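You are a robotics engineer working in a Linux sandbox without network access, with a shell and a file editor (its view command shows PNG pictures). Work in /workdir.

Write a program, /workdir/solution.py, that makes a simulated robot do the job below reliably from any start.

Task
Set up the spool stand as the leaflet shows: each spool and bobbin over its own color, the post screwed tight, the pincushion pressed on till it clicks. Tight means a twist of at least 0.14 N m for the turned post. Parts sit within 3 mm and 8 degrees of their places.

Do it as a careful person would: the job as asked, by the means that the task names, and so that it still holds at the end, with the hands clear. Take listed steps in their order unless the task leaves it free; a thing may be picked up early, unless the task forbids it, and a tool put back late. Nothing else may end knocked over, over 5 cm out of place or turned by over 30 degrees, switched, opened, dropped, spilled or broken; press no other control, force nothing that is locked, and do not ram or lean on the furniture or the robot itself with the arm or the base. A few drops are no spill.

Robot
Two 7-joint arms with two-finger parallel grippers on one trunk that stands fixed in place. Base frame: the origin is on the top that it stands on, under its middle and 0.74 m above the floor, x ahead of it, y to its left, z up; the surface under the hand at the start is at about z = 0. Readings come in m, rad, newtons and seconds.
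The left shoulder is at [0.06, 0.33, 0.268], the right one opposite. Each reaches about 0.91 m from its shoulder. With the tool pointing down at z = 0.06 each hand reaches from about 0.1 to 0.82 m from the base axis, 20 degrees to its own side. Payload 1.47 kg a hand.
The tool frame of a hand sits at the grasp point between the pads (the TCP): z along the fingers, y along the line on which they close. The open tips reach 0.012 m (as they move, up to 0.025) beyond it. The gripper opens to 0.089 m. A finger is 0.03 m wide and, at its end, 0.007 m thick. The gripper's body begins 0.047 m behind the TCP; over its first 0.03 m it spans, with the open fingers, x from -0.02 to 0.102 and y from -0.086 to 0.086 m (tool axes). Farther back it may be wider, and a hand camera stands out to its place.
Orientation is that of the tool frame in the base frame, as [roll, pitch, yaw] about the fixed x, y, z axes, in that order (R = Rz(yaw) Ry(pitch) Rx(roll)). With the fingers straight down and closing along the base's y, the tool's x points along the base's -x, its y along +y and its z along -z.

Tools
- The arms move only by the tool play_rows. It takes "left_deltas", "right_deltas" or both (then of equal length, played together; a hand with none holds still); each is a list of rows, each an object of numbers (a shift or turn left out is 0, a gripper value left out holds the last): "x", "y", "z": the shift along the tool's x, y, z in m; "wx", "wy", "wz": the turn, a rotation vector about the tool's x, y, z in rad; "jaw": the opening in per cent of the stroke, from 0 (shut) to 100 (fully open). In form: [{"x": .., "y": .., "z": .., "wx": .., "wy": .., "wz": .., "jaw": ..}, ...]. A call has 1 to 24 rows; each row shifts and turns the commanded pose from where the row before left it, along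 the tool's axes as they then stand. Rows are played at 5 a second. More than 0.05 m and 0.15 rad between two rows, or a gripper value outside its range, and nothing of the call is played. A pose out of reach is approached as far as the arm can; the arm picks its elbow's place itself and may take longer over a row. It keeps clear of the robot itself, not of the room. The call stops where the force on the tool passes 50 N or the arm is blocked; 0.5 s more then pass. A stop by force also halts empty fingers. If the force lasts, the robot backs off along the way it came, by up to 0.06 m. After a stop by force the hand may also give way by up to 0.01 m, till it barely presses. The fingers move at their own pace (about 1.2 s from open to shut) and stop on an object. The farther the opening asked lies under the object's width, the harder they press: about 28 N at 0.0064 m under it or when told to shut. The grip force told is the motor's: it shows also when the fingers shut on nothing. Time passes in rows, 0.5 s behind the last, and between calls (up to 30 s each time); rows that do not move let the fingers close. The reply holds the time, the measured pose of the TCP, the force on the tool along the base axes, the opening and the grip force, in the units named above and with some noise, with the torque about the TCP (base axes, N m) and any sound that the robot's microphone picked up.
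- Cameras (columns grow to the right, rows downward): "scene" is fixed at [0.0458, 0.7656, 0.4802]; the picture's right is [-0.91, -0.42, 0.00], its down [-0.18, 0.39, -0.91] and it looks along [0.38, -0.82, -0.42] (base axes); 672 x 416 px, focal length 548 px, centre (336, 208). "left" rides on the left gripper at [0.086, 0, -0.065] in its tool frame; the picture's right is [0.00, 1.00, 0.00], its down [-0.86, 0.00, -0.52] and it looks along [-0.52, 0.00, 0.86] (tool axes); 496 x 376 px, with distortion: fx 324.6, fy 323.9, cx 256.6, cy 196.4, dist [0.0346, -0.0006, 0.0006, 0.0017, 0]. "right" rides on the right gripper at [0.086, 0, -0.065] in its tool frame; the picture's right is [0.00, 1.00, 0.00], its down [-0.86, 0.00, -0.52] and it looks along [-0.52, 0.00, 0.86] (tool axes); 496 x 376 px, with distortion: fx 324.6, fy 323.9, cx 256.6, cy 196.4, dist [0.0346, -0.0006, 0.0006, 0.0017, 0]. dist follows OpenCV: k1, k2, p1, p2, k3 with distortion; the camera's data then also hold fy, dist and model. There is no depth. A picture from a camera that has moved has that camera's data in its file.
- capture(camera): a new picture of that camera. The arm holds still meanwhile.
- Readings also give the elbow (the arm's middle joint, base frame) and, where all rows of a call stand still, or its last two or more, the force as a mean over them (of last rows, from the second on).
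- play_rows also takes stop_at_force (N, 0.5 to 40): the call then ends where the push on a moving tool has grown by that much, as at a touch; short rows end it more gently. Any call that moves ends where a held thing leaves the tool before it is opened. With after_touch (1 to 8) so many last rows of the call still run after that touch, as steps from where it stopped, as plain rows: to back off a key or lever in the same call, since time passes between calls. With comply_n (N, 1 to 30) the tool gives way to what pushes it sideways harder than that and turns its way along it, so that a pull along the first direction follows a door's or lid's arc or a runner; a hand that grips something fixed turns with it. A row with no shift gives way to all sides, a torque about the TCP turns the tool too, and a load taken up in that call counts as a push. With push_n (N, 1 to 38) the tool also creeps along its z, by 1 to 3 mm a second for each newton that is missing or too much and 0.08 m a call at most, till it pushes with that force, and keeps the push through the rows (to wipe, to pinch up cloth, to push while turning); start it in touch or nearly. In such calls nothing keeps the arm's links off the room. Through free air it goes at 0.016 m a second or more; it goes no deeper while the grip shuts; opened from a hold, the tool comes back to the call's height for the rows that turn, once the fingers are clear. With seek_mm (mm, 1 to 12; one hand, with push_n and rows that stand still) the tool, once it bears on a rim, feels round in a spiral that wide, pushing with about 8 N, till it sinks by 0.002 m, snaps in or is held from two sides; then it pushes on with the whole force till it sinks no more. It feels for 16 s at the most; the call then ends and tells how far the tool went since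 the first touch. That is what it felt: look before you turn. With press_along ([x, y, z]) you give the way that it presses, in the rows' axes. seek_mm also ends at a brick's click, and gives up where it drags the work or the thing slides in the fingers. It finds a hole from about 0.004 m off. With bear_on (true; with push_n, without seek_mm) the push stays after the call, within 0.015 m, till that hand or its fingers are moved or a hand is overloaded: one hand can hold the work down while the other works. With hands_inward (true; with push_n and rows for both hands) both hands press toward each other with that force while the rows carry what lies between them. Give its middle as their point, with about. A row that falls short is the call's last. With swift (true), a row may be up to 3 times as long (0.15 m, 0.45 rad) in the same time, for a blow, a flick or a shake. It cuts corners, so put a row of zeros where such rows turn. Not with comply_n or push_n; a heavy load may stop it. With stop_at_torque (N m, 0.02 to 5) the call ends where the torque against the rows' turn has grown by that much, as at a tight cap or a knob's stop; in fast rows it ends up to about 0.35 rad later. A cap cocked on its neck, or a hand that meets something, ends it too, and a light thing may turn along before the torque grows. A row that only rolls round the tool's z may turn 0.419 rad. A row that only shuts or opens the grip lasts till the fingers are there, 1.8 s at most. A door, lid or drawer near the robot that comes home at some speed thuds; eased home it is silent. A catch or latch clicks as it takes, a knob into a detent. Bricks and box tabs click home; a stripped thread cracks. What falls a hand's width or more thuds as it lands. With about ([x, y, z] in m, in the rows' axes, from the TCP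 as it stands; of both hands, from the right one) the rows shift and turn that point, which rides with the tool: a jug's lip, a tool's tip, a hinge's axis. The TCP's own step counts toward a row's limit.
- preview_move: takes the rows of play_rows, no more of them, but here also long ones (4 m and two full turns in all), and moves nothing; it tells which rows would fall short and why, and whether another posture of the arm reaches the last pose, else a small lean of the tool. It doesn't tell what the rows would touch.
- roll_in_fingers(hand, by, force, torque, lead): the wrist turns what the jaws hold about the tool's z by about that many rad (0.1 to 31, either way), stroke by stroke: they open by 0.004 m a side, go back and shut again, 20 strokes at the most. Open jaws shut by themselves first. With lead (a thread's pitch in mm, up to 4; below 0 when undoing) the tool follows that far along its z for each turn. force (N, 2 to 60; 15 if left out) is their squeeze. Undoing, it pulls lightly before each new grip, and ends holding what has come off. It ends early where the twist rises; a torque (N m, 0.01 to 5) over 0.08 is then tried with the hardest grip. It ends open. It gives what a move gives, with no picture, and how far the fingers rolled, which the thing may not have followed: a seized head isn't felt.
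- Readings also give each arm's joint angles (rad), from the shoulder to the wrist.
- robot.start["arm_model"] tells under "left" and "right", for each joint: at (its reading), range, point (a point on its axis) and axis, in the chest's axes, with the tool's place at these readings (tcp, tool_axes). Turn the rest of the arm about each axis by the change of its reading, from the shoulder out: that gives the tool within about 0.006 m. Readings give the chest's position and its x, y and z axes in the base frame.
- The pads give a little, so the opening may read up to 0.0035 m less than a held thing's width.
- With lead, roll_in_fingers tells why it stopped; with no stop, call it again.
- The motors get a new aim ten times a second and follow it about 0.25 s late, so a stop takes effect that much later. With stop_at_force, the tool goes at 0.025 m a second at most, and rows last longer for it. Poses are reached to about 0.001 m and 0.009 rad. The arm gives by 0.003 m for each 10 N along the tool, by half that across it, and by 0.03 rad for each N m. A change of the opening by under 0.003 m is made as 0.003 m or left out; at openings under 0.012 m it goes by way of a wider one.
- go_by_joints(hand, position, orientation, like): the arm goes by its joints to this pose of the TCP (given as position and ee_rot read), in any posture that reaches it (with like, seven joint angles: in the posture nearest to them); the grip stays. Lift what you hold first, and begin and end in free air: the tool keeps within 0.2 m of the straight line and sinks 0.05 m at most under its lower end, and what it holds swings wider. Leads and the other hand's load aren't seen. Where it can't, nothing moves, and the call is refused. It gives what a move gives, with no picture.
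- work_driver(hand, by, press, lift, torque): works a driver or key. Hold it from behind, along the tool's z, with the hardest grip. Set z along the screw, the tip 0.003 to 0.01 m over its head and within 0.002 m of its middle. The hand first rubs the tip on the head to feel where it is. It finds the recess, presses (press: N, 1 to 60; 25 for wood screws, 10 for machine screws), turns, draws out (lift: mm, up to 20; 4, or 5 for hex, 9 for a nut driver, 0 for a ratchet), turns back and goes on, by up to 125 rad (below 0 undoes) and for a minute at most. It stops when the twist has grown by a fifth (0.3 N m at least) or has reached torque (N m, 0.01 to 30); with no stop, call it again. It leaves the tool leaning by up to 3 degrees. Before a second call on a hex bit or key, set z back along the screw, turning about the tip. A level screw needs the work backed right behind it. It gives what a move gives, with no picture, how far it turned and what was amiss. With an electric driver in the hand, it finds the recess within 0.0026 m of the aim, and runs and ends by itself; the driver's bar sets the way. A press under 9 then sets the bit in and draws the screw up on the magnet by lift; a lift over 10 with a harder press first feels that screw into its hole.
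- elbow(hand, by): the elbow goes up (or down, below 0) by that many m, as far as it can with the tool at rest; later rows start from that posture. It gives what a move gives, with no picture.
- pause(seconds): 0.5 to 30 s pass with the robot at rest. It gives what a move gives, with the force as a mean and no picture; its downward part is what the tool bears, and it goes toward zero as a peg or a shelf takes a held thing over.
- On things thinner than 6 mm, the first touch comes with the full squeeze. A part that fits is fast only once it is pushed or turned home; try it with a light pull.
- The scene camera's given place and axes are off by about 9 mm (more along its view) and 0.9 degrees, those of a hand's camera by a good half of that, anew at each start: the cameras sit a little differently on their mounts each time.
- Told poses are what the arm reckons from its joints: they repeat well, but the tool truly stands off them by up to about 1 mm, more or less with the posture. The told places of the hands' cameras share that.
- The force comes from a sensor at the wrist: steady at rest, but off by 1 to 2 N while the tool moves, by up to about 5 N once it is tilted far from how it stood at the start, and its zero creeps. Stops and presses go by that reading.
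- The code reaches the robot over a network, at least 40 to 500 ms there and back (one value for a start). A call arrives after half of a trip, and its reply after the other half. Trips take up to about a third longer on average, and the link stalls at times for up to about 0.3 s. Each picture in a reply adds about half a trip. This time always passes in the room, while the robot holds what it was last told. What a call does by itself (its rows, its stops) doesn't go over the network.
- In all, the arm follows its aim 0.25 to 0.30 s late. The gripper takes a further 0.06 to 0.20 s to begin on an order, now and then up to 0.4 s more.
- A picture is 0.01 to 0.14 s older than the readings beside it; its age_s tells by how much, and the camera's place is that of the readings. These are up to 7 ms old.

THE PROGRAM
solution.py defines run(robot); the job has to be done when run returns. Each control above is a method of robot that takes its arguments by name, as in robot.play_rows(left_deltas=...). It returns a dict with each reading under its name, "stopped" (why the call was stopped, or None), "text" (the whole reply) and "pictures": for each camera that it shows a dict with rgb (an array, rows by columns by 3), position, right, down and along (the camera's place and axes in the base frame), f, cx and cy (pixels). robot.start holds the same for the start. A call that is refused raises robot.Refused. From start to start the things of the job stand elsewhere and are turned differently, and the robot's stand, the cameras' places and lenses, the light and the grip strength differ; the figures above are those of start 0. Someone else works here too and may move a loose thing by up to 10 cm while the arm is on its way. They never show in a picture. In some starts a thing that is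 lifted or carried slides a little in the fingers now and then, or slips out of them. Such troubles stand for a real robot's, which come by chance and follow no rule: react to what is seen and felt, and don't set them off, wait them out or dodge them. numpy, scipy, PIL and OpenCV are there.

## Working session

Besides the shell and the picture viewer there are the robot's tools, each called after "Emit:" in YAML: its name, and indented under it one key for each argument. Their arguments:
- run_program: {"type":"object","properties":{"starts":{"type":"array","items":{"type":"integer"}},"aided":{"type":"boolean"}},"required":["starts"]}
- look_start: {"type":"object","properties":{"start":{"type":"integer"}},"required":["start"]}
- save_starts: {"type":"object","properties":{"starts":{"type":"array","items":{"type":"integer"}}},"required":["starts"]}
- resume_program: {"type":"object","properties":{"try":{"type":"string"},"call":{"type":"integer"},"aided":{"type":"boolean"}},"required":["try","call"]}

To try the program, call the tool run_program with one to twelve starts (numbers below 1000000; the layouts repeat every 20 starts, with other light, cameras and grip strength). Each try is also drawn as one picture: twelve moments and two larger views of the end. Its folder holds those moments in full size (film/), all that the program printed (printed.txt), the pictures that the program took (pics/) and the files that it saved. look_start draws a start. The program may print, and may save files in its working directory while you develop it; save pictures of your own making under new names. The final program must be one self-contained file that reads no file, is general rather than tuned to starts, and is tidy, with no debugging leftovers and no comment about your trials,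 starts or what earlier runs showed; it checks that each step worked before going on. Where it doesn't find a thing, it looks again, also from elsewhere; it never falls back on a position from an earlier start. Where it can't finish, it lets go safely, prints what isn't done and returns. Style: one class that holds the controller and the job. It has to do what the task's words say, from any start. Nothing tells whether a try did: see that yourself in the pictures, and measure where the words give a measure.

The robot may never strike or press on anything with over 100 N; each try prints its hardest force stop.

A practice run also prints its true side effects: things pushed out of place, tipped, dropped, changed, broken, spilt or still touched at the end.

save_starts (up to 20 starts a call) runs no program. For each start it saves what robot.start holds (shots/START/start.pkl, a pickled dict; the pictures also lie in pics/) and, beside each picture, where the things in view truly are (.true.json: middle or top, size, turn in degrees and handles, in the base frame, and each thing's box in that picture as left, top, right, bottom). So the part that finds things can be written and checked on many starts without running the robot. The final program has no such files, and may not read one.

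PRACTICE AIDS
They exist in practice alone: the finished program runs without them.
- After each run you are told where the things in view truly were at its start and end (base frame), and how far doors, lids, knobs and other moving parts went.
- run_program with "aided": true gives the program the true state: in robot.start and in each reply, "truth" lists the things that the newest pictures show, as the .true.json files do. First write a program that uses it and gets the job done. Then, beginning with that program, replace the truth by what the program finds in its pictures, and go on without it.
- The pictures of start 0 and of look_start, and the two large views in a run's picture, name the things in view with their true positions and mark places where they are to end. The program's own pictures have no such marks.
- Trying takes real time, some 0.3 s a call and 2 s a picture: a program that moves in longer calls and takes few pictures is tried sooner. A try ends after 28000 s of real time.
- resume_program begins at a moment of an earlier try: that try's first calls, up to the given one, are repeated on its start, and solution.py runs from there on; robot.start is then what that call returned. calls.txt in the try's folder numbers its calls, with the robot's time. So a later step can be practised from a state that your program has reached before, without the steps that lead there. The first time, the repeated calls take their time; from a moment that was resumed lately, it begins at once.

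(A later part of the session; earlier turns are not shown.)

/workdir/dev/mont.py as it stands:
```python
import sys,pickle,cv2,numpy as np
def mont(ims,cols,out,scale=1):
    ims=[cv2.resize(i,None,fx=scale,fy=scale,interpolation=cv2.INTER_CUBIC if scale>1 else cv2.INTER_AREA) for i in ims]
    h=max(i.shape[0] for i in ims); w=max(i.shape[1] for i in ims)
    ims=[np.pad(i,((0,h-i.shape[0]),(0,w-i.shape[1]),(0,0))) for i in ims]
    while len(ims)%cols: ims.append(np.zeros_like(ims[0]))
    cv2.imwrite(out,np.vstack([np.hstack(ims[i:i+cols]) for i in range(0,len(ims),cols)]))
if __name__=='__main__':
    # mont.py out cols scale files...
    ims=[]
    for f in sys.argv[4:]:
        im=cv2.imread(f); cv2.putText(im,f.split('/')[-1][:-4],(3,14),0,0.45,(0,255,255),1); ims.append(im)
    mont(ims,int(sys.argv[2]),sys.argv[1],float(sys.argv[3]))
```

View /workdir/v/a.png

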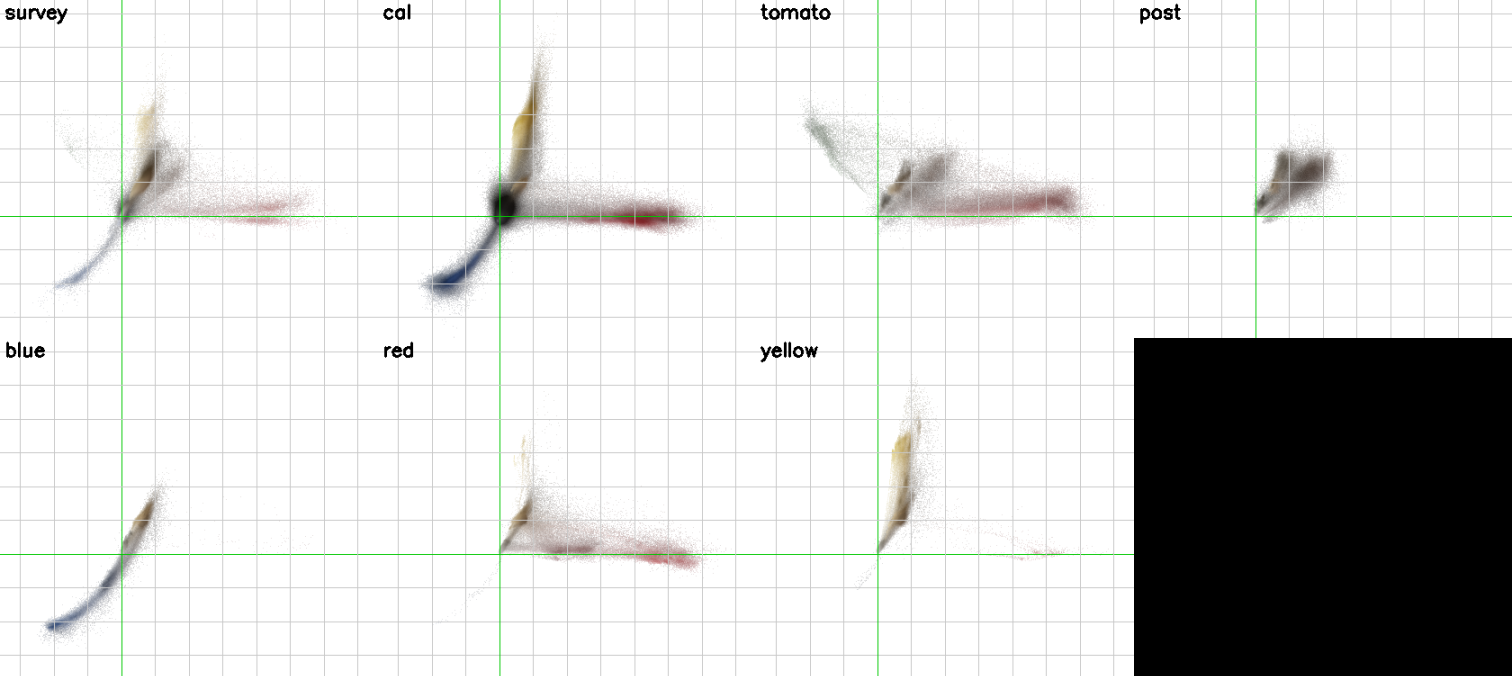

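```bash
cd /workdir && ls -la . dev src runs v | head -150
```

```text
.:
total 52
drwxr-xr-x  9 agent agent  4096 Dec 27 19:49 .
drwxr-xr-x 22 root  root   4096 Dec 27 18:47 ..
drwxr-xr-x  2 agent agent  4096 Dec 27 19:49 dev
drwxr-xr-x  2 agent agent  4096 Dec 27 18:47 pics
drwxr-xr-x 20 agent agent  4096 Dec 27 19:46 runs
drwxr-xr-x 22 agent agent  4096 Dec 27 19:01 shots
-rw-r--r--  1 agent agent 10009 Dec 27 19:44 solution.py
drwxr-xr-x  2 agent agent  4096 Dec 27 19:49 src
drwxr-xr-x  3 agent agent  4096 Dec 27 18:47 start0
drwxr-xr-x  2 agent agent  4096 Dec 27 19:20 v

dev:
total 76
drwxr-xr-x 2 agent agent 4096 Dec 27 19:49 .
drwxr-xr-x 9 agent agent 4096 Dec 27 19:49 ..
-rw-r--r-- 1 agent agent 7789 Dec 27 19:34 base.py
-rw-r--r-- 1 agent agent 1686 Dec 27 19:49 c1.py
-rw-r--r-- 1 agent agent 2154 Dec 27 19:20 cal0.py
-rw-r--r-- 1 agent agent  582 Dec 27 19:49 data.py
-rw-r--r-- 1 agent agent 1024 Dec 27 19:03 e1.py
-rw-r--r-- 1 agent agent 1655 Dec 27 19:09 e2.py
-rw-r--r-- 1 agent agent 1976 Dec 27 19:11 e3.py
-rw-r--r-- 1 agent agent 1495 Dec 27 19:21 e4.py
-rw-r--r-- 1 agent agent  391 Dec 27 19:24 e5.py
-rw-r--r-- 1 agent agent  506 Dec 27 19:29 e6.py
-rw-r--r-- 1 agent agent 1582 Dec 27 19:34 e7.py
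-rw-r--r-- 1 agent agent 2220 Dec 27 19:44 e8.py
-rw-r--r-- 1 agent agent 1169 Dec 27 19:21 m1.py
-rw-r--r-- 1 agent agent  750 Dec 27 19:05 mont.py
-rw-r--r-- 1 agent agent 2740 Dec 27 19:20 off.py
-rw-r--r-- 1 agent agent  519 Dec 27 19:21 show.py

runs:
total 80
drwxr-xr-x 20 agent agent 4096 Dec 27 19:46 .
drwxr-xr-x  9 agent agent 4096 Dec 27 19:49 ..
drwxr-xr-x  4 agent agent 4096 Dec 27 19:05 002_start0
drwxr-xr-x  4 agent agent 4096 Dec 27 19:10 003_start0
drwxr-xr-x  4 agent agent 4096 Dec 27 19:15 004_start0
drwxr-xr-x  4 agent agent 4096 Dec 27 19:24 005_start0
drwxr-xr-x  4 agent agent 4096 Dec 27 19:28 006_start0
drwxr-xr-x  4 agent agent 4096 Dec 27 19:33 007_start0
drwxr-xr-x  4 agent agent 4096 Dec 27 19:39 008_start0
drwxr-xr-x  4 agent agent 4096 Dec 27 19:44 009_start24
drwxr-xr-x  4 agent agent 4096 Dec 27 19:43 009_start28
drwxr-xr-x  4 agent agent 4096 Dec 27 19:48 010_start22
drwxr-xr-x  4 agent agent 4096 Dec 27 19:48 010_start25
drwxr-xr-x  4 agent agent 4096 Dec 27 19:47 010_start26
drwxr-xr-x  4 agent agent 4096 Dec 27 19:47 010_start29
drwxr-xr-x  4 agent agent 4096 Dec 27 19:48 010_start30
drwxr-xr-x  4 agent agent 4096 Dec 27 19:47 010_start31
drwxr-xr-x  4 agent agent 4096 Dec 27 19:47 010_start33
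drwxr-xr-x  4 agent agent 4096 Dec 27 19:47 010_start36
drwxr-xr-x  4 agent agent 4096 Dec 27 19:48 010_start38

src:
total 16
drwxr-xr-x 2 agent agent 4096 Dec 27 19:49 .
drwxr-xr-x 9 agent agent 4096 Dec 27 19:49 ..
-rw-r--r-- 1 agent agent 4257 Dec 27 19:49 1_basics.py

v:
total 10244
drwxr-xr-x 2 agent agent    4096 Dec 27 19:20 .
drwxr-xr-x 9 agent agent    4096 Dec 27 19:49 ..
-rw-r--r-- 1 agent agent  401445 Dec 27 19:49 a.png
-rw-r--r-- 1 agent agent  851026 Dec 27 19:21 b.png
-rw-r--r-- 1 agent agent     405 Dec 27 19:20 cal0.pkl
-rw-r--r-- 1 agent agent 2783777 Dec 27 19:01 scenes0.png
-rw-r--r-- 1 agent agent 2626512 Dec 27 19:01 scenes1.png
-rw-r--r-- 1 agent agent 2821259 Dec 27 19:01 scenes2.png
-rw-r--r-- 1 agent agent  959768 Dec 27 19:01 scenes3.png
-rw-r--r-- 1 agent agent   18462 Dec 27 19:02 truth.txt
```

```bash
cd /workdir && cat src/1_basics.py && cat dev/base.py && cat dev/data.py
```

```text
"""Set up the spool stand in the leaflet's order: post, spools, bobbins, pincushion.

The hand cameras are calibrated on the stand's coloured pads, and every part is
measured by fitting its outline to the pictures. Grasps and arm postures are chosen
against a model of the table's things. Each step is checked by feel and by sight.
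All lengths are in metres and all poses in the base frame, unless said otherwise.
"""
from itertools import product
from types import SimpleNamespace as Record

import cv2
import numpy as np
from scipy.ndimage import map_coordinates
from scipy.optimize import least_squares
from scipy.spatial.transform import Rotation

HANDS = ("left", "right")
COLOURS = ("red", "yellow", "blue")
UP = np.array([0.0, 0.0, 1.0])

# The hand camera in the tool frame: its place, and its right, down and along as columns.
CAMERA_AT = np.array([0.0858, 0.0, -0.0651])
CAMERA_AXES = np.array([[0.0, -0.8563, -0.5165], [1.0, 0.0, 0.0], [0.0, -0.5165, 0.8563]])
STROKE = 0.0888

# The stand's base, the boards and the leaflet.
BASE_RADIUS, BASE_TOP = 0.071, 0.018
PAD_RING, PAD_RADIUS, PAD_TOP = 0.046, 0.0187, 0.019
PIN_TOP, STUD_TOP = 0.081, 0.030
BOARD_TOP = 0.008
LEAFLET_WIDTH, LEAFLET_HEIGHT = 0.42, 0.265


def turned(*points):
    """Slices (z0, r0, z1, r1, finish) of a turned shape, from (z, r, finish) points in mm."""
    return [(a[0] / 1e3, a[1] / 1e3, b[0] / 1e3, b[1] / 1e3, a[2])
            for a, b in zip(points, points[1:]) if b[0] > a[0]]


# Each kind of part about its middle, z up as on the finished stand. The finish "own" is the
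# part's colour; seat is the height of its middle on the stand; holes are (z, radius).
KINDS = {
    "spool": Record(
        half=0.021, radius=0.015, seat=0.040, reversible=True,
        holes=[(-0.021, 0.0031), (0.021, 0.0031)],
        slices=turned((-21, 15, "wood"), (-17.7, 15, ""), (-17.7, 13.9, "own"), (17.7, 13.9, ""),
                      (17.7, 15, "wood"), (21, 15, ""))),
    "bobbin": Record(
        half=0.006, radius=0.010, seat=0.067, reversible=True,
        holes=[(-0.006, 0.003), (0.006, 0.003)],
        slices=turned((-6, 10, "own"), (6, 10, ""))),
    "post": Record(
        half=0.0495, radius=0.013, seat=0.0675, reversible=False, holes=[],
        slices=turned((-49.5, 13, "own"), (-18.5, 13, "own"), (-10.5, 7.8, "own"), (4, 10.6, "own"),
                      (11, 10.6, "own"), (30, 7.7, "own"), (35, 12.5, "own"), (40.5, 12.5, ""),
                      (40.5, 4.5, "wood"), (49.5, 4.5, ""))),
    "cushion": Record(
        half=0.024, radius=0.0255, seat=0.131, reversible=False, holes=[],
        slices=turned((-24, 16.5, "brown"), (-12, 16.5, "brown"), (-10, 21.3, "brown"), (-8, 21.3, ""),
                      (-8, 19, "own"), (-2, 23.8, "own"), (3, 25.4, "own"), (9, 25.4, "own"),
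                      (15, 23, "own"), (20, 18, "own"), (23, 11.5, "green"), (24, 7, ""))),
}


def unit(v):
    v = np.asarray(v, float)
    return v / np.maximum(np.linalg.norm(v, axis=-1, keepdims=True), 1e-12)


def turn(vector):
    return Rotation.from_rotvec(vector).as_matrix()


def heading(angle):
    """Level unit vectors at these angles from the base's x."""
    return np.stack([np.cos(angle), np.sin(angle), np.zeros_like(angle, dtype=float)], axis=-1)


def across(axis):
    """Two unit vectors square to an axis and to each other, the first one level."""
    first = unit(np.cross(UP, axis) + [1e-9, 0.0, 0.0])
    return first, np.cross(axis, first)


def angle_between(a, b):
    return float(np.arccos(np.clip(np.dot(a, b), -1.0, 1.0)))


def pointing_down(yaw, lean=0.0):
    """Tool axes with the camera on the side `yaw`, the hand leaning to that side by `lean`."""
    x = heading(yaw)
    return np.column_stack([x, np.cross(x, UP), -UP]) @ turn([0.0, -lean, 0.0])


def tip_reach(opening):
    """How far the fingertips stand beyond the tool point at this opening."""
    return np.sqrt(0.055 ** 2 - (opening / 2 - 0.0089) ** 2) - 0.030


def hang(kind, axis):
    """How far a part with this axis reaches below its middle."""
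    rise = np.asarray(axis)[..., 2, None]
    z, r = np.array([end for s in KINDS[kind].slices for end in (s[0:2], s[2:4])]).T
    return np.max(r * np.sqrt(np.maximum(1 - rise ** 2, 0)) - z * rise, axis=-1)


import numpy as np, pickle, cv2, time
from scipy.spatial.transform import Rotation as Rot
def rpy(r): return Rot.from_euler('xyz', r).as_matrix()
def unit(v):
    v=np.asarray(v,float); return v/np.linalg.norm(v)
def down(yaw, tilt=0.0):
    """tool x (camera side) toward heading yaw; tilt>0 leans the hand toward the camera side"""
    x=np.array([np.cos(yaw),np.sin(yaw),0]); z=np.array([0,0,-1.]); y=np.cross(z,x)
    R=np.column_stack([x,y,z])
    return R@Rot.from_rotvec([0,-tilt,0]).as_matrix()
class X:
    def __init__(s,robot):
        s.r=robot; s.last=robot.start; s.shots=[]
    def pose(s,h):
        return np.array(s.last[h+'_position']), rpy(s.last[h+'_ee_rot'])
    def rows(s,h,p,R,step=0.04,ang=0.14):
        p0,R0=s.pose(h); p=np.array(p,float)
        w=Rot.from_matrix(R0.T@R).as_rotvec()
        n=int(max(1,np.ceil(np.linalg.norm(p-p0)/step),np.ceil(np.linalg.norm(w)/ang)))
        out=[]
        for i in range(n):
            Ri=R0@Rot.from_rotvec(w*i/n).as_matrix()
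            d=Ri.T@(p-p0)/n
            out.append(dict(x=d[0],y=d[1],z=d[2],wx=w[0]/n,wy=w[1]/n,wz=w[2]/n))
        return [{k:float(v) for k,v in r.items()} for r in out]
    def move(s,h,p,R,jaw=None,step=0.04,**k):
        rows=s.rows(h,p,R,step)
        if jaw is not None: rows[0]['jaw']=jaw
        for i in range(0,len(rows),24):
            s.last=s.r.play_rows(**{h+'_deltas':rows[i:i+24]},**k)
        q,Q=s.pose(h)
        print('move',h,np.round(p,3),'err',np.round((q-p)*1e3,1),round(Rot.from_matrix(Q.T@R).magnitude(),4),s.last['stopped'],'t',s.last['time'],np.round(s.last[h+'_joint angles'],2),list(s.last.get('pictures',{})))
    def jaw(s,h,j):
        s.last=s.r.play_rows(**{h+'_deltas':[dict(jaw=j)]})
        print('jaw',h,j,s.last[h+'_grip_width'],s.last[h+'_gripper_force'],s.last['time'])
    def go(s,h,p,R,like=None):
        k={} if like is None else dict(like=[float(a) for a in like])
        s.last=s.r.go_by_joints(hand=h,position=[float(a) for a in p],orientation=[float(a) for a in Rot.from_matrix(R).as_euler('xyz')],**k)
        q,Q=s.pose(h)
        print('go',h,np.round(p,3),'err',np.round((q-p)*1e3,1),round(Rot.from_matrix(Q.T@R).magnitude(),4),s.last['stopped'],'t',s.last['time'],np.round(s.last[h+'_joint angles'],2))
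    def snap(s,h):
        r=s.r.capture(camera=h)
        if h+'_position' in r or 'left_position' in r: s.last=r
        s.shots.append(dict(cam=h,pic=r['pictures'][h],reply={k:v for k,v in r.items() if k!='pictures'}))
        return r
    def aim(s,target,dist,yaw,elev):
        """tool pose whose camera looks at target from heading yaw, elevation elev"""
        R=down(yaw,np.radians(58.96)-elev)
        a=R@np.array([-0.5156,0,0.8568])
        c=np.array(target)-a*dist
        return c-R@np.array([0.086,0,-0.065]),R
    def save(s):
        pickle.dump(s.shots,open('shots.pkl','wb'))
def rodrigues(axis, angle):
    K=np.array([[0,-axis[2],axis[1]],[axis[2],0,-axis[0]],[-axis[1],axis[0],0]])
    return np.eye(3)+np.sin(angle)*K+(1-np.cos(angle))*K@K
class Arm:
    def __init__(s,start,h):
        m=start['arm_model'][h]; c=np.array(start['chest position'])
        s.q0=np.array(m['at']); s.lim=np.array(m['range']); s.pt=np.array(m['point'])+c
        s.ax=np.array([unit(a) for a in m['axis']]); s.tcp=np.array(m['tcp'])+c
        s.R0=Rot.from_matrix(np.array(m['tool_axes']).T).as_matrix()
    def fk(s,q):
        R=np.eye(3); t=np.zeros(3); P=[];A=[]
        for i in range(7):
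            P.append(R@s.pt[i]+t); A.append(R@s.ax[i])
            r=rodrigues(s.ax[i],q[i]-s.q0[i]); t=t+R@(s.pt[i]-r@s.pt[i]); R=R@r
        return R@s.tcp+t,R@s.R0,np.array(P),np.array(A)
    def ik(s,p,R,q,n=100):
        q=np.array(q,float)
        for _ in range(n):
            t,Q,P,A=s.fk(q)
            e=np.r_[p-t,0.3*Rot.from_matrix(R@Q.T).as_rotvec()]
            if np.linalg.norm(e)<1e-5: return q
            J=np.vstack([np.cross(A,t-P).T,0.3*A.T])
            d=J.T@np.linalg.solve(J@J.T+1e-4*np.eye(6),e)
            q=np.clip(q+d*min(1,0.3/np.abs(d).max()),s.lim[:,0]+0.1,s.lim[:,1]-0.1)
        return None
    def best(s,p,R,ref,rng=np.random.default_rng(0)):
        sols=[]
        for k in range(30):
            q=np.array(ref,float)
            if k: q=q+rng.normal(size=7)*[.6,.4,.6,.4,1,.6,2.5]
            q=s.ik(np.array(p),R,np.clip(q,s.lim[:,0]+.1,s.lim[:,1]-.1))
            if q is not None: sols.append((np.sum(((q-ref)*[1,1,1,1,1,1,.3])**2),q))
        return min(sols,key=lambda a:a[0])[1] if sols else None
class Y(X):
    """tracks the commanded pose"""
    REF={'right':np.array([0.5,-0.2,0.05,2.2,0,1.1,-1.5]),'left':np.array([0.5,-0.3,0,2.3,0,1.1,-1.5])}
    def __init__(s,robot):
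        X.__init__(s,robot); s.cmd={h:X.pose(s,h) for h in ('left','right')}
        s.A={h:Arm(robot.start if 'arm_model' in robot.start else MODEL,h) for h in s.cmd}
    def pose(s,h): return s.cmd[h]
    def meas(s,h): return X.pose(s,h)
    def say(s,h,tag):
        L=s.last; extra=[l for l in L['text'].split('\n') if not l.startswith(('time','left','right','chest','stopped in'))]
        print(tag,L['time'],L[h+'_position'],'w',L[h+'_grip_width'],L[h+'_gripper_force'],'F',L[h+'_contact_force'],L[h+'_torque'],'|',str(L['stopped'])[:70],extra)
    def lin(s,h,p,R=None,jaw=None,step=0.03,**k):
        R=s.cmd[h][1] if R is None else R
        rows=s.rows(h,p,R,step)
        if jaw is not None: rows[0]['jaw']=jaw
        for i in range(0,len(rows),24):
            s.last=s.r.play_rows(**{h+'_deltas':rows[i:i+24]},**k)
            if s.last['stopped']: break
        s.cmd[h]=s.meas(h) if s.last['stopped'] else (np.array(p,float),R); s.say(h,'lin')
    def by(s,h,d,**k): s.lin(h,s.cmd[h][0]+d,**k)
    def jaw(s,h,j):
        s.last=s.r.play_rows(**{h+'_deltas':[dict(jaw=j)]}); s.say(h,'jaw')
    def go(s,h,p,R,ref=None):
        p=np.array(p,float); q=s.A[h].best(p,R,s.REF[h] if ref is None else ref)
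        s.last=s.r.go_by_joints(hand=h,position=p.tolist(),orientation=Rot.from_matrix(R).as_euler('xyz').tolist(),like=q.tolist())
        s.cmd[h]=(p,R); s.say(h,'go'); print('    ',np.round(q,2),np.round(s.last[h+'_joint angles'],2))

MODEL={'arm_model': {'left': {'at': [1.08664, -0.77964, -0.73094, 2.3246, -0.49148, 1.4666, -2.56755], 'range': [[-3.05433, 3.05433], [-2.02458, 2.05949], [-3.05433, 3.05433], [-0.05236, 3.15905], [-3.05433, 3.05433], [-1.65806, 3.10669], [-3.05433, 3.05433]], 'point': [[0.06, 0.33, 0.0], [0.06, 0.33, 0.0], [-0.0359, 0.5123, 0.2084], [0.0081, 0.504, 0.2359], [0.3198, 0.3455, 0.2679], [0.3198, 0.3455, 0.2679], [0.3835, 0.3042, 0.1708]], 'axis': [[0.0, 0.0, -1.0], [0.8851, 0.4654, 0.0], [0.3272, -0.6223, -0.7111], [0.4381, 0.7667, -0.4693], [-0.8344, 0.541, 0.105], [0.544, 0.8391, -0.0001], [0.0008, -0.0004, 1.0]], 'slides': [False, False, False, False, False, False, False], 'tcp': [0.3834, 0.3043, 0.021], 'tool_axes': [[-1.0, 0.0013, 0.0008], [0.0013, 1.0, 0.0004], [-0.0008, 0.0004, -1.0]]}, 'right': {'at': [0.49375, -0.02653, 0.07051, 1.94168, 0.00227, 1.22714, -2.5775], 'range': [[-3.05433, 3.05433], [-2.02458, 2.05949], [-3.05433, 3.05433], [-0.05236, 3.15905], [-3.05433, 3.05433], [-1.65806, 3.10669], [-3.05433, 3.05433]], 'point': [[0.06, -0.33, 0.0], [0.06, -0.33, 0.0], [0.0532, -0.3337, 0.2929], [0.0975, -0.3056, 0.2943], [0.3921, -0.1193, 0.2516], [0.3921, -0.1193, 0.2516], [0.4563, -0.0787, 0.1546]], 'axis': [[0.0, 0.0, 1.0], [-0.4739, 0.8806, 0.0], [-0.0234, -0.0126, 0.9996], [-0.5347, 0.845, -0.0019], [0.7958, 0.5028, -0.3376], [-0.5341, 0.8454, 0.0002], [-0.0007, -0.0002, -1.0]], 'slides': [False, False, False, False, False, False, False], 'tcp': [0.4562, -0.0788, 0.0048], 'tool_axes': [[-1.0, 0.0007, 0.0007], [0.0007, 1.0, -0.0002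], [-0.0007, -0.0002, -1.0]]}}, 'chest position': [-0.0001, -0.0001, 0.2681]}
import pickle,glob,sys,os,time
sys.path.insert(0,'dev')
from mont import mont
for f in sorted(glob.glob('src/*.py')): exec(compile(open(f).read(),f,'exec'))
RUNS=sorted(glob.glob('runs/009_*')+glob.glob('runs/010_*'))
def shots(r): return pickle.load(open(r+'/shots.pkl','rb'))
def meta(r): return pickle.load(open(r+'/meta.pkl','rb'))
def truth(layout):
    import json
    T={}
    for c in ('scene','left','right'):
        for t in json.load(open(f'shots/{layout}/pics/000_{c}.true.json'))['things']: T[t['name']]=t
    return T
np.set_printoptions(suppress=True,linewidth=170)
```

```bash
cd /workdir && cat dev/cal0.py dev/off.py dev/e8.py dev/show.py dev/mont.py; head -40 v/truth.txt
```

```text
from off import *
M={'left':np.zeros(6),'right':np.zeros(6)}
Vs=load('runs/004_start0',M); idx=list(range(10))+list(range(23,29))
th=np.linspace(0,2*np.pi,60,endpoint=False)
def feat(v,k):
    r,g,b=v.img.transpose(2,0,1)
    return [r-g, (r+g)/2-b, b-r][k].copy()
# initial disc centres
v=Vs[9]; init=v.plane(np.array([[818,260],[707,204],[731,376]])/1.0*1.0-[496,0]*np.ones(2)*0,np.array([0,0,1.]),[0,0,0.018]) 
u=np.array([[(1228-744)/1.5,(825-564)/1.5],[(1061-744)/1.5,(768-564)/1.5],[(1096-744)/1.5,(939-564)/1.5]])
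init=v.plane(u,np.array([0,0,1.]),[0,0,0.018]); print(init)
x=np.r_[np.zeros(12),init[:,:2].ravel(),0.018,0.0185]
def pts(x,k):
    M['left'][:]=x[:6]; M['right'][:]=x[6:12]
    return np.c_[x[12+2*k]+x[19]*np.cos(th),x[13+2*k]+x[19]*np.sin(th),np.full(len(th),x[18])]
for it,reach in enumerate((14,10,6,3,2,2)):
    obs=[]
    for i in idx:
        v=Vs[i]
        for k in range(3):
            u=v.proj(pts(x,k)); t=np.roll(u,-1,0)-np.roll(u,1,0); n=np.c_[t[:,1],-t[:,0]]; n/=np.linalg.norm(n,axis=1)[:,None]
            n*=np.sign(np.sum(n*(u-u.mean(0)),1))[:,None]
            s=np.arange(-reach-1,reach+1.01,0.25); pr=v.sample(u[:,None]+n[:,None]*s[None,:,None],feat(v,k))
            g=pr[:,:-8]-pr[:,8:]; j=g.argmax(1); ok=(g.max(1)>0.5*np.median(g.max(1)))&(j>0)&(j<g.shape[1]-1)
            w=np.maximum(g-0.6*g.max(1)[:,None],0)*(np.abs(np.arange(g.shape[1])-j[:,None])<8)
            off=(w*s[4:-4]).sum(1)/(w.sum(1)+1e-9)
            obs.append((v,k,ok,u+n*off[:,None],n,i))
    def res(x): return np.concatenate([np.sum((v.proj(pts(x,k))-e)*n,1)[ok] for v,k,ok,e,n,i in obs])
    r=least_squares(res,x,loss='cauchy',f_scale=max(0.4,reach/6),x_scale=1e-3); x=r.x
    print(np.median(np.abs(r.fun)),np.round(x*1e3,1))
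C=x[12:18].reshape(3,2); c=C.mean(0); print('centre',c,np.linalg.norm(C-c,axis=1),np.degrees(np.arctan2(*(C-c).T[::-1])))
for i in idx:
    o=[np.linalg.lstsq(np.c_[n,np.ones(len(n))][ok],np.clip(np.sum((e-v.proj(pts(x,k)))*n,1),-1,1)[ok],rcond=None)[0] for v,k,ok,e,n,j in obs if j==i]
    print(i,np.round(np.mean(o,0),2),np.round(np.array(o)[:,2],2))
pickle.dump((M,C,x[18]),open('v/cal0.pkl','wb'))
import numpy as np, pickle, cv2, sys
from scipy.spatial.transform import Rotation as Rot
from scipy.optimize import least_squares
sys.path.insert(0,'dev')
from mont import mont
from base import unit, rpy
MR=np.column_stack([[0,1,0],[-0.8563,0,-0.5165],[-0.5165,0,0.8563]]); Mt=np.array([0.0858,0,-0.0651])
class V:
    def __init__(s,shot,mounts):
        p=shot['pic']; s.p=p; s.hand=shot['cam']; s.mounts=mounts; s.rgb=p['rgb']
        s.R0=Rot.from_matrix(np.column_stack([p['right'],p['down'],p['along']])).as_matrix(); s.c0=np.array(p['position'])
        s.K=np.array([[p['f'],0,p['cx']],[0,p['fy'],p['cy']],[0,0,1]]); s.d=np.array(p['dist'],float)
        s.img=cv2.GaussianBlur(s.rgb.astype(np.float32),(0,0),0.7); s.reply=shot['reply']
    def pose(s):
        m=s.mounts[s.hand]; return s.R0@Rot.from_rotvec(m[3:]).as_matrix(), s.c0+s.R0@m[:3]
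    def tool(s):
        R=s.R0@MR.T; return R, s.c0-R@Mt
    def proj(s,P):
        R,c=s.pose(); q=(np.asarray(P)-c)@R; x=q[...,0]/q[...,2]; y=q[...,1]/q[...,2]; r=x*x+y*y; k1,k2,p1,p2,k3=s.d
        f=1+r*(k1+r*(k2+r*k3))
        return np.stack([(x*f+2*p1*x*y+p2*(r+2*x*x))*s.K[0,0]+s.K[0,2],(y*f+p1*(r+2*y*y)+2*p2*x*y)*s.K[1,1]+s.K[1,2]],-1)
    def rays(s,u):
        R,c=s.pose(); x=cv2.undistortPoints(np.asarray(u,float).reshape(-1,1,2),s.K,s.d).reshape(-1,2)
        return c,np.c_[x,np.ones(len(x))]@R.T
    def plane(s,u,n,p0):
        c,d=s.rays(u); return c+d*((np.array(p0)-c)@n/(d@n))[:,None]
    def sample(s,u,img=None):
        u=u.astype(np.float32); return cv2.remap(s.img if img is None else img,u[...,0],u[...,1],cv2.INTER_LINEAR,borderMode=cv2.BORDER_REPLICATE)
    def ortho(s,o,ex,ey,rx,ry,res=0.0001,gamma=0.6):
        X,Y=np.meshgrid(np.arange(rx[0],rx[1],res),np.arange(ry[1],ry[0],-res))
        im=s.sample(s.proj(np.array(o)+X[...,None]*ex+Y[...,None]*ey),s.rgb.astype(np.float32))
        im=(255*(im/255).clip(0,1)**gamma).astype(np.uint8)[:,:,::-1].copy()
        st=0.005 if res<0.00025 else 0.01
        for x in np.arange(np.ceil(rx[0]/st),rx[1]/st)*st:
            for y in np.arange(np.ceil(ry[0]/st),ry[1]/st)*st:
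                big=abs(x/st/2-round(x/st/2))<.1 and abs(y/st/2-round(y/st/2))<.1
                cv2.circle(im,(int(round((x-rx[0])/res)),int(round((ry[1]-y)/res))),1 if big else 0,(0,255,0) if big else (255,255,0),-1)
        for x in np.arange(np.ceil(rx[0]/st/2),rx[1]/st/2)*st*2: cv2.putText(im,str(int(round(x*1e3))),(int((x-rx[0])/res)-8,12),0,0.4,(255,0,255),1)
        for y in np.arange(np.ceil(ry[0]/st/2),ry[1]/st/2)*st*2: cv2.putText(im,str(int(round(y*1e3))),(1,int((ry[1]-y)/res)+4),0,0.4,(255,0,255),1)
        return im
def load(run,mounts): return [V(s,mounts) for s in pickle.load(open(run+'/shots.pkl','rb'))]
def run(robot):
    x=Y(robot); D=np.radians; Z=np.array([0,0,1.]); x.say=lambda *a:None
    T={}
    def upd(r):
        t=r.get('truth',[])
        if isinstance(t,dict): t=t.get('things',[])
        for o in t: T[o['name']]=o
    upd(robot.start)
    def go(h,p,R):
        q0=np.array(x.last[h+'_joint angles']); ref=0.5*(q0+x.REF[h]); ref[6]=np.clip(q0[6],-2,2)
        q=x.A[h].best(np.array(p),R,ref)
        if q is None: print('no ik',p); return False
        try:
            x.last=robot.go_by_joints(hand=h,position=list(map(float,p)),orientation=Rot.from_matrix(R).as_euler('xyz').tolist(),like=q.tolist()); x.cmd[h]=(np.array(p),R)
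            if x.last['stopped']: print(x.last['stopped'])
            return True
        except robot.Refused as e: print('refused',np.round(p,2),np.round(q,2),e); return False
    def look(h,t,d,yaw,el,tag):
        if go(h,*x.aim(t,d,D(yaw),D(el))):
            upd(x.snap(h)); x.shots[-1].update(tag=tag,state={k:v for k,v in x.last.items() if k not in('pictures','truth')},truth={k:dict(v) for k,v in T.items()})
    PARK={'left':([0.28,0.52,0.32],down(D(215))),'right':([0.28,-0.55,0.32],down(D(125)))}
    go('left',*PARK['left'])
    for h,sg in (('right',-1),('left',1)):
        for t,yaw,el in (([0.39,sg*0.14-0.03,0],180,56),([0.29,sg*0.33-0.03,0],180+sg*90,62),([0.28,sg*0.16-0.03,0],180-sg*90,60)):
            look(h,t,0.41,yaw,el,'survey')
        B=np.array(T['spool stand base']['centre']); B[2]=0.02
        for d,yaw,el in ((0.22,-60,62),(0.22,20,80),(0.2,90,55),(0.22,180,42),(0.2,160,85)):
            look(h,B,d,yaw if h=='right' else 360-yaw,el,'cal')
        for n in sorted(T):
            if ('spool' in n and 'stand' not in n or 'bobbin' in n) if h=='left' else ('post' in n or 'tomato' in n):
                c=np.array(T[n]['centre']); out=np.degrees(np.arctan2(c[1]-sg*0.33,c[0]-0.06))
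                near=np.hypot(c[1]-sg*0.33,c[0]-0.06)<0.27
                for yaw,el,d in ((out-sg*(110 if near else 165),58,0.2),(out-sg*(30 if near else 80),66,0.2)):
                    look(h,c,d,yaw,el,n)
        go(h,*PARK[h])
    pickle.dump(dict(T=T,start={k:v for k,v in robot.start.items() if k!='pictures'}),open('meta.pkl','wb'))
    x.save()
import pickle,cv2,sys,glob
from mont import mont
run=sys.argv[1] if len(sys.argv)>1 and sys.argv[1]!='-' else sorted(glob.glob('runs/*'))[-1]
S=pickle.load(open(run+'/shots.pkl','rb')); ims=[]
sel=eval(sys.argv[4]) if len(sys.argv)>4 else range(len(S))
for i in sel:
    im=(255*(S[i]['pic']['rgb'][:,:,::-1]/255)**0.75).astype('uint8').copy(); cv2.putText(im,str(i),(3,30),0,1,(0,255,255),2); ims.append(im)
mont(ims,int(sys.argv[2]) if len(sys.argv)>2 else 4,'v/a.png',float(sys.argv[3]) if len(sys.argv)>3 else 0.6)
import sys,pickle,cv2,numpy as np
def mont(ims,cols,out,scale=1):
    ims=[cv2.resize(i,None,fx=scale,fy=scale,interpolation=cv2.INTER_CUBIC if scale>1 else cv2.INTER_AREA) for i in ims]
    h=max(i.shape[0] for i in ims); w=max(i.shape[1] for i in ims)
    ims=[np.pad(i,((0,h-i.shape[0]),(0,w-i.shape[1]),(0,0))) for i in ims]
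    while len(ims)%cols: ims.append(np.zeros_like(ims[0]))
    cv2.imwrite(out,np.vstack([np.hstack(ims[i:i+cols]) for i in range(0,len(ims),cols)]))
if __name__=='__main__':
    # mont.py out cols scale files...
    ims=[]
    for f in sys.argv[4:]:
        im=cv2.imread(f); cv2.putText(im,f.split('/')[-1][:-4],(3,14),0,0.45,(0,255,255),1); ims.append(im)
    mont(ims,int(sys.argv[2]),sys.argv[1],float(sys.argv[3]))
== 0 [0.3832, 0.3042, 0.289] [0.4561, -0.0786, 0.2727] [0.0458 0.7656 0.4802]
   spool stand base       0.361 -0.016 0.041 | 0.142 0.142 0.081 | -109 0
   red quilting spool     0.215 0.131 0.015 | 0.03 0.03 0.042 | 87 90
   red bobbin             0.416 0.281 0.011 | 0.02 0.02 0.012 | -82 36
   yellow quilting spool  0.335 0.244 0.029 | 0.03 0.03 0.042 | 100 0
   yellow bobbin          0.256 0.289 0.014 | 0.02 0.02 0.012 | 84 0
   blue quilting spool    0.44 0.216 0.015 | 0.03 0.03 0.042 | 95 90
   blue bobbin            0.244 0.199 0.011 | 0.02 0.02 0.012 | 105 35
   turned post            0.374 -0.225 0.02 | 0.028 0.027 0.099 | 114 94
   tomato pincushion      0.288 -0.229 0.032 | 0.052 0.052 0.048 | -105 0
   spool stand leaflet    0.602 0.014 0.133 | 0.42 0.193 0.265 | -96 0
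   quilting thread board  0.33 0.21 0.004 | 0.22 0.16 0.008 | -90 0
   pincushion board       0.32 -0.218 0.004 | 0.16 0.16 0.008 | -84 0
== 1 [0.3502, 0.1756, 0.3294] [0.4314, -0.168, 0.2679] [-0.0801 -0.1607  0.9907]
   spool stand base       0.29 -0.11 0.041 | 0.142 0.142 0.081 | -90 0
   red quilting spool     0.17 0.03 0.015 | 0.03 0.03 0.042 | -88 90
   red bobbin             0.213 0.13 0.014 | 0.02 0.02 0.012 | -38 0
   yellow quilting spool  0.302 0.135 0.029 | 0.03 0.03 0.042 | 131 0
   yellow bobbin          0.228 0.068 0.014 | 0.02 0.02 0.012 | -112 0
   blue quilting spool    0.256 0.011 0.029 | 0.03 0.03 0.042 | 119 0
   blue bobbin            0.356 0.234 0.01 | 0.02 0.02 0.012 | -23 90
   turned post            0.343 -0.248 0.021 | 0.028 0.027 0.099 | 7 90
   tomato pincushion      0.252 -0.238 0.032 | 0.052 0.052 0.048 | -174 0
   spool stand leaflet    0.532 -0.237 0.133 | 0.42 0.193 0.265 | -93 0
   pincushion board       0.289 -0.301 0.004 | 0.16 0.16 0.008 | -89 0
   quilting thread board  0.28 0.11 0.004 | 0.22 0.16 0.008 | -90 0
== 2 [0.403, 0.228, 0.3352] [0.3671, -0.1364, 0.3408] [ 0.2336 -0.9075  0.3355]
   spool stand base       0.323 -0.076 0.041 | 0.142 0.142 0.081 | -83 0
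   red quilting spool     0.318 0.132 0.029 | 0.03 0.03 0.042 | -51 0
   red bobbin             0.319 0.277 0.01 | 0.02 0.02 0.012 | -38 32
   yellow quilting spool  0.439 0.284 0.015 | 0.03 0.03 0.042 | 115 90
   yellow bobbin          0.254 0.25 0.014 | 0.02 0.02 0.012 | -178 0
   blue quilting spool    0.329 0.229 0.029 | 0.03 0.03 0.042 | -180 0
   blue bobbin            0.272 0.044 0.011 | 0.02 0.02 0.012 | -170 36
   turned post            0.319 -0.345 0.018 | 0.028 0.027 0.099 | 22 98
   tomato pincushion      0.356 -0.266 0.032 | 0.052 0.052 0.048 | -97 0
   quilting thread board  0.33 0.16 0.004 | 0.22 0.16 0.008 | -90 0
   pincushion board       0.33 -0.25 0.004 | 0.16 0.16 0.008 | -90 0
   spool stand leaflet    0.59 0.013 0.133 | 0.42 0.193 0.265 | -80 0
== 3 [0.4194, 0.1961, 0.3046] [0.4322, -0.1659, 0.2982] [ 0.0266 -0.781   0.3125]
```

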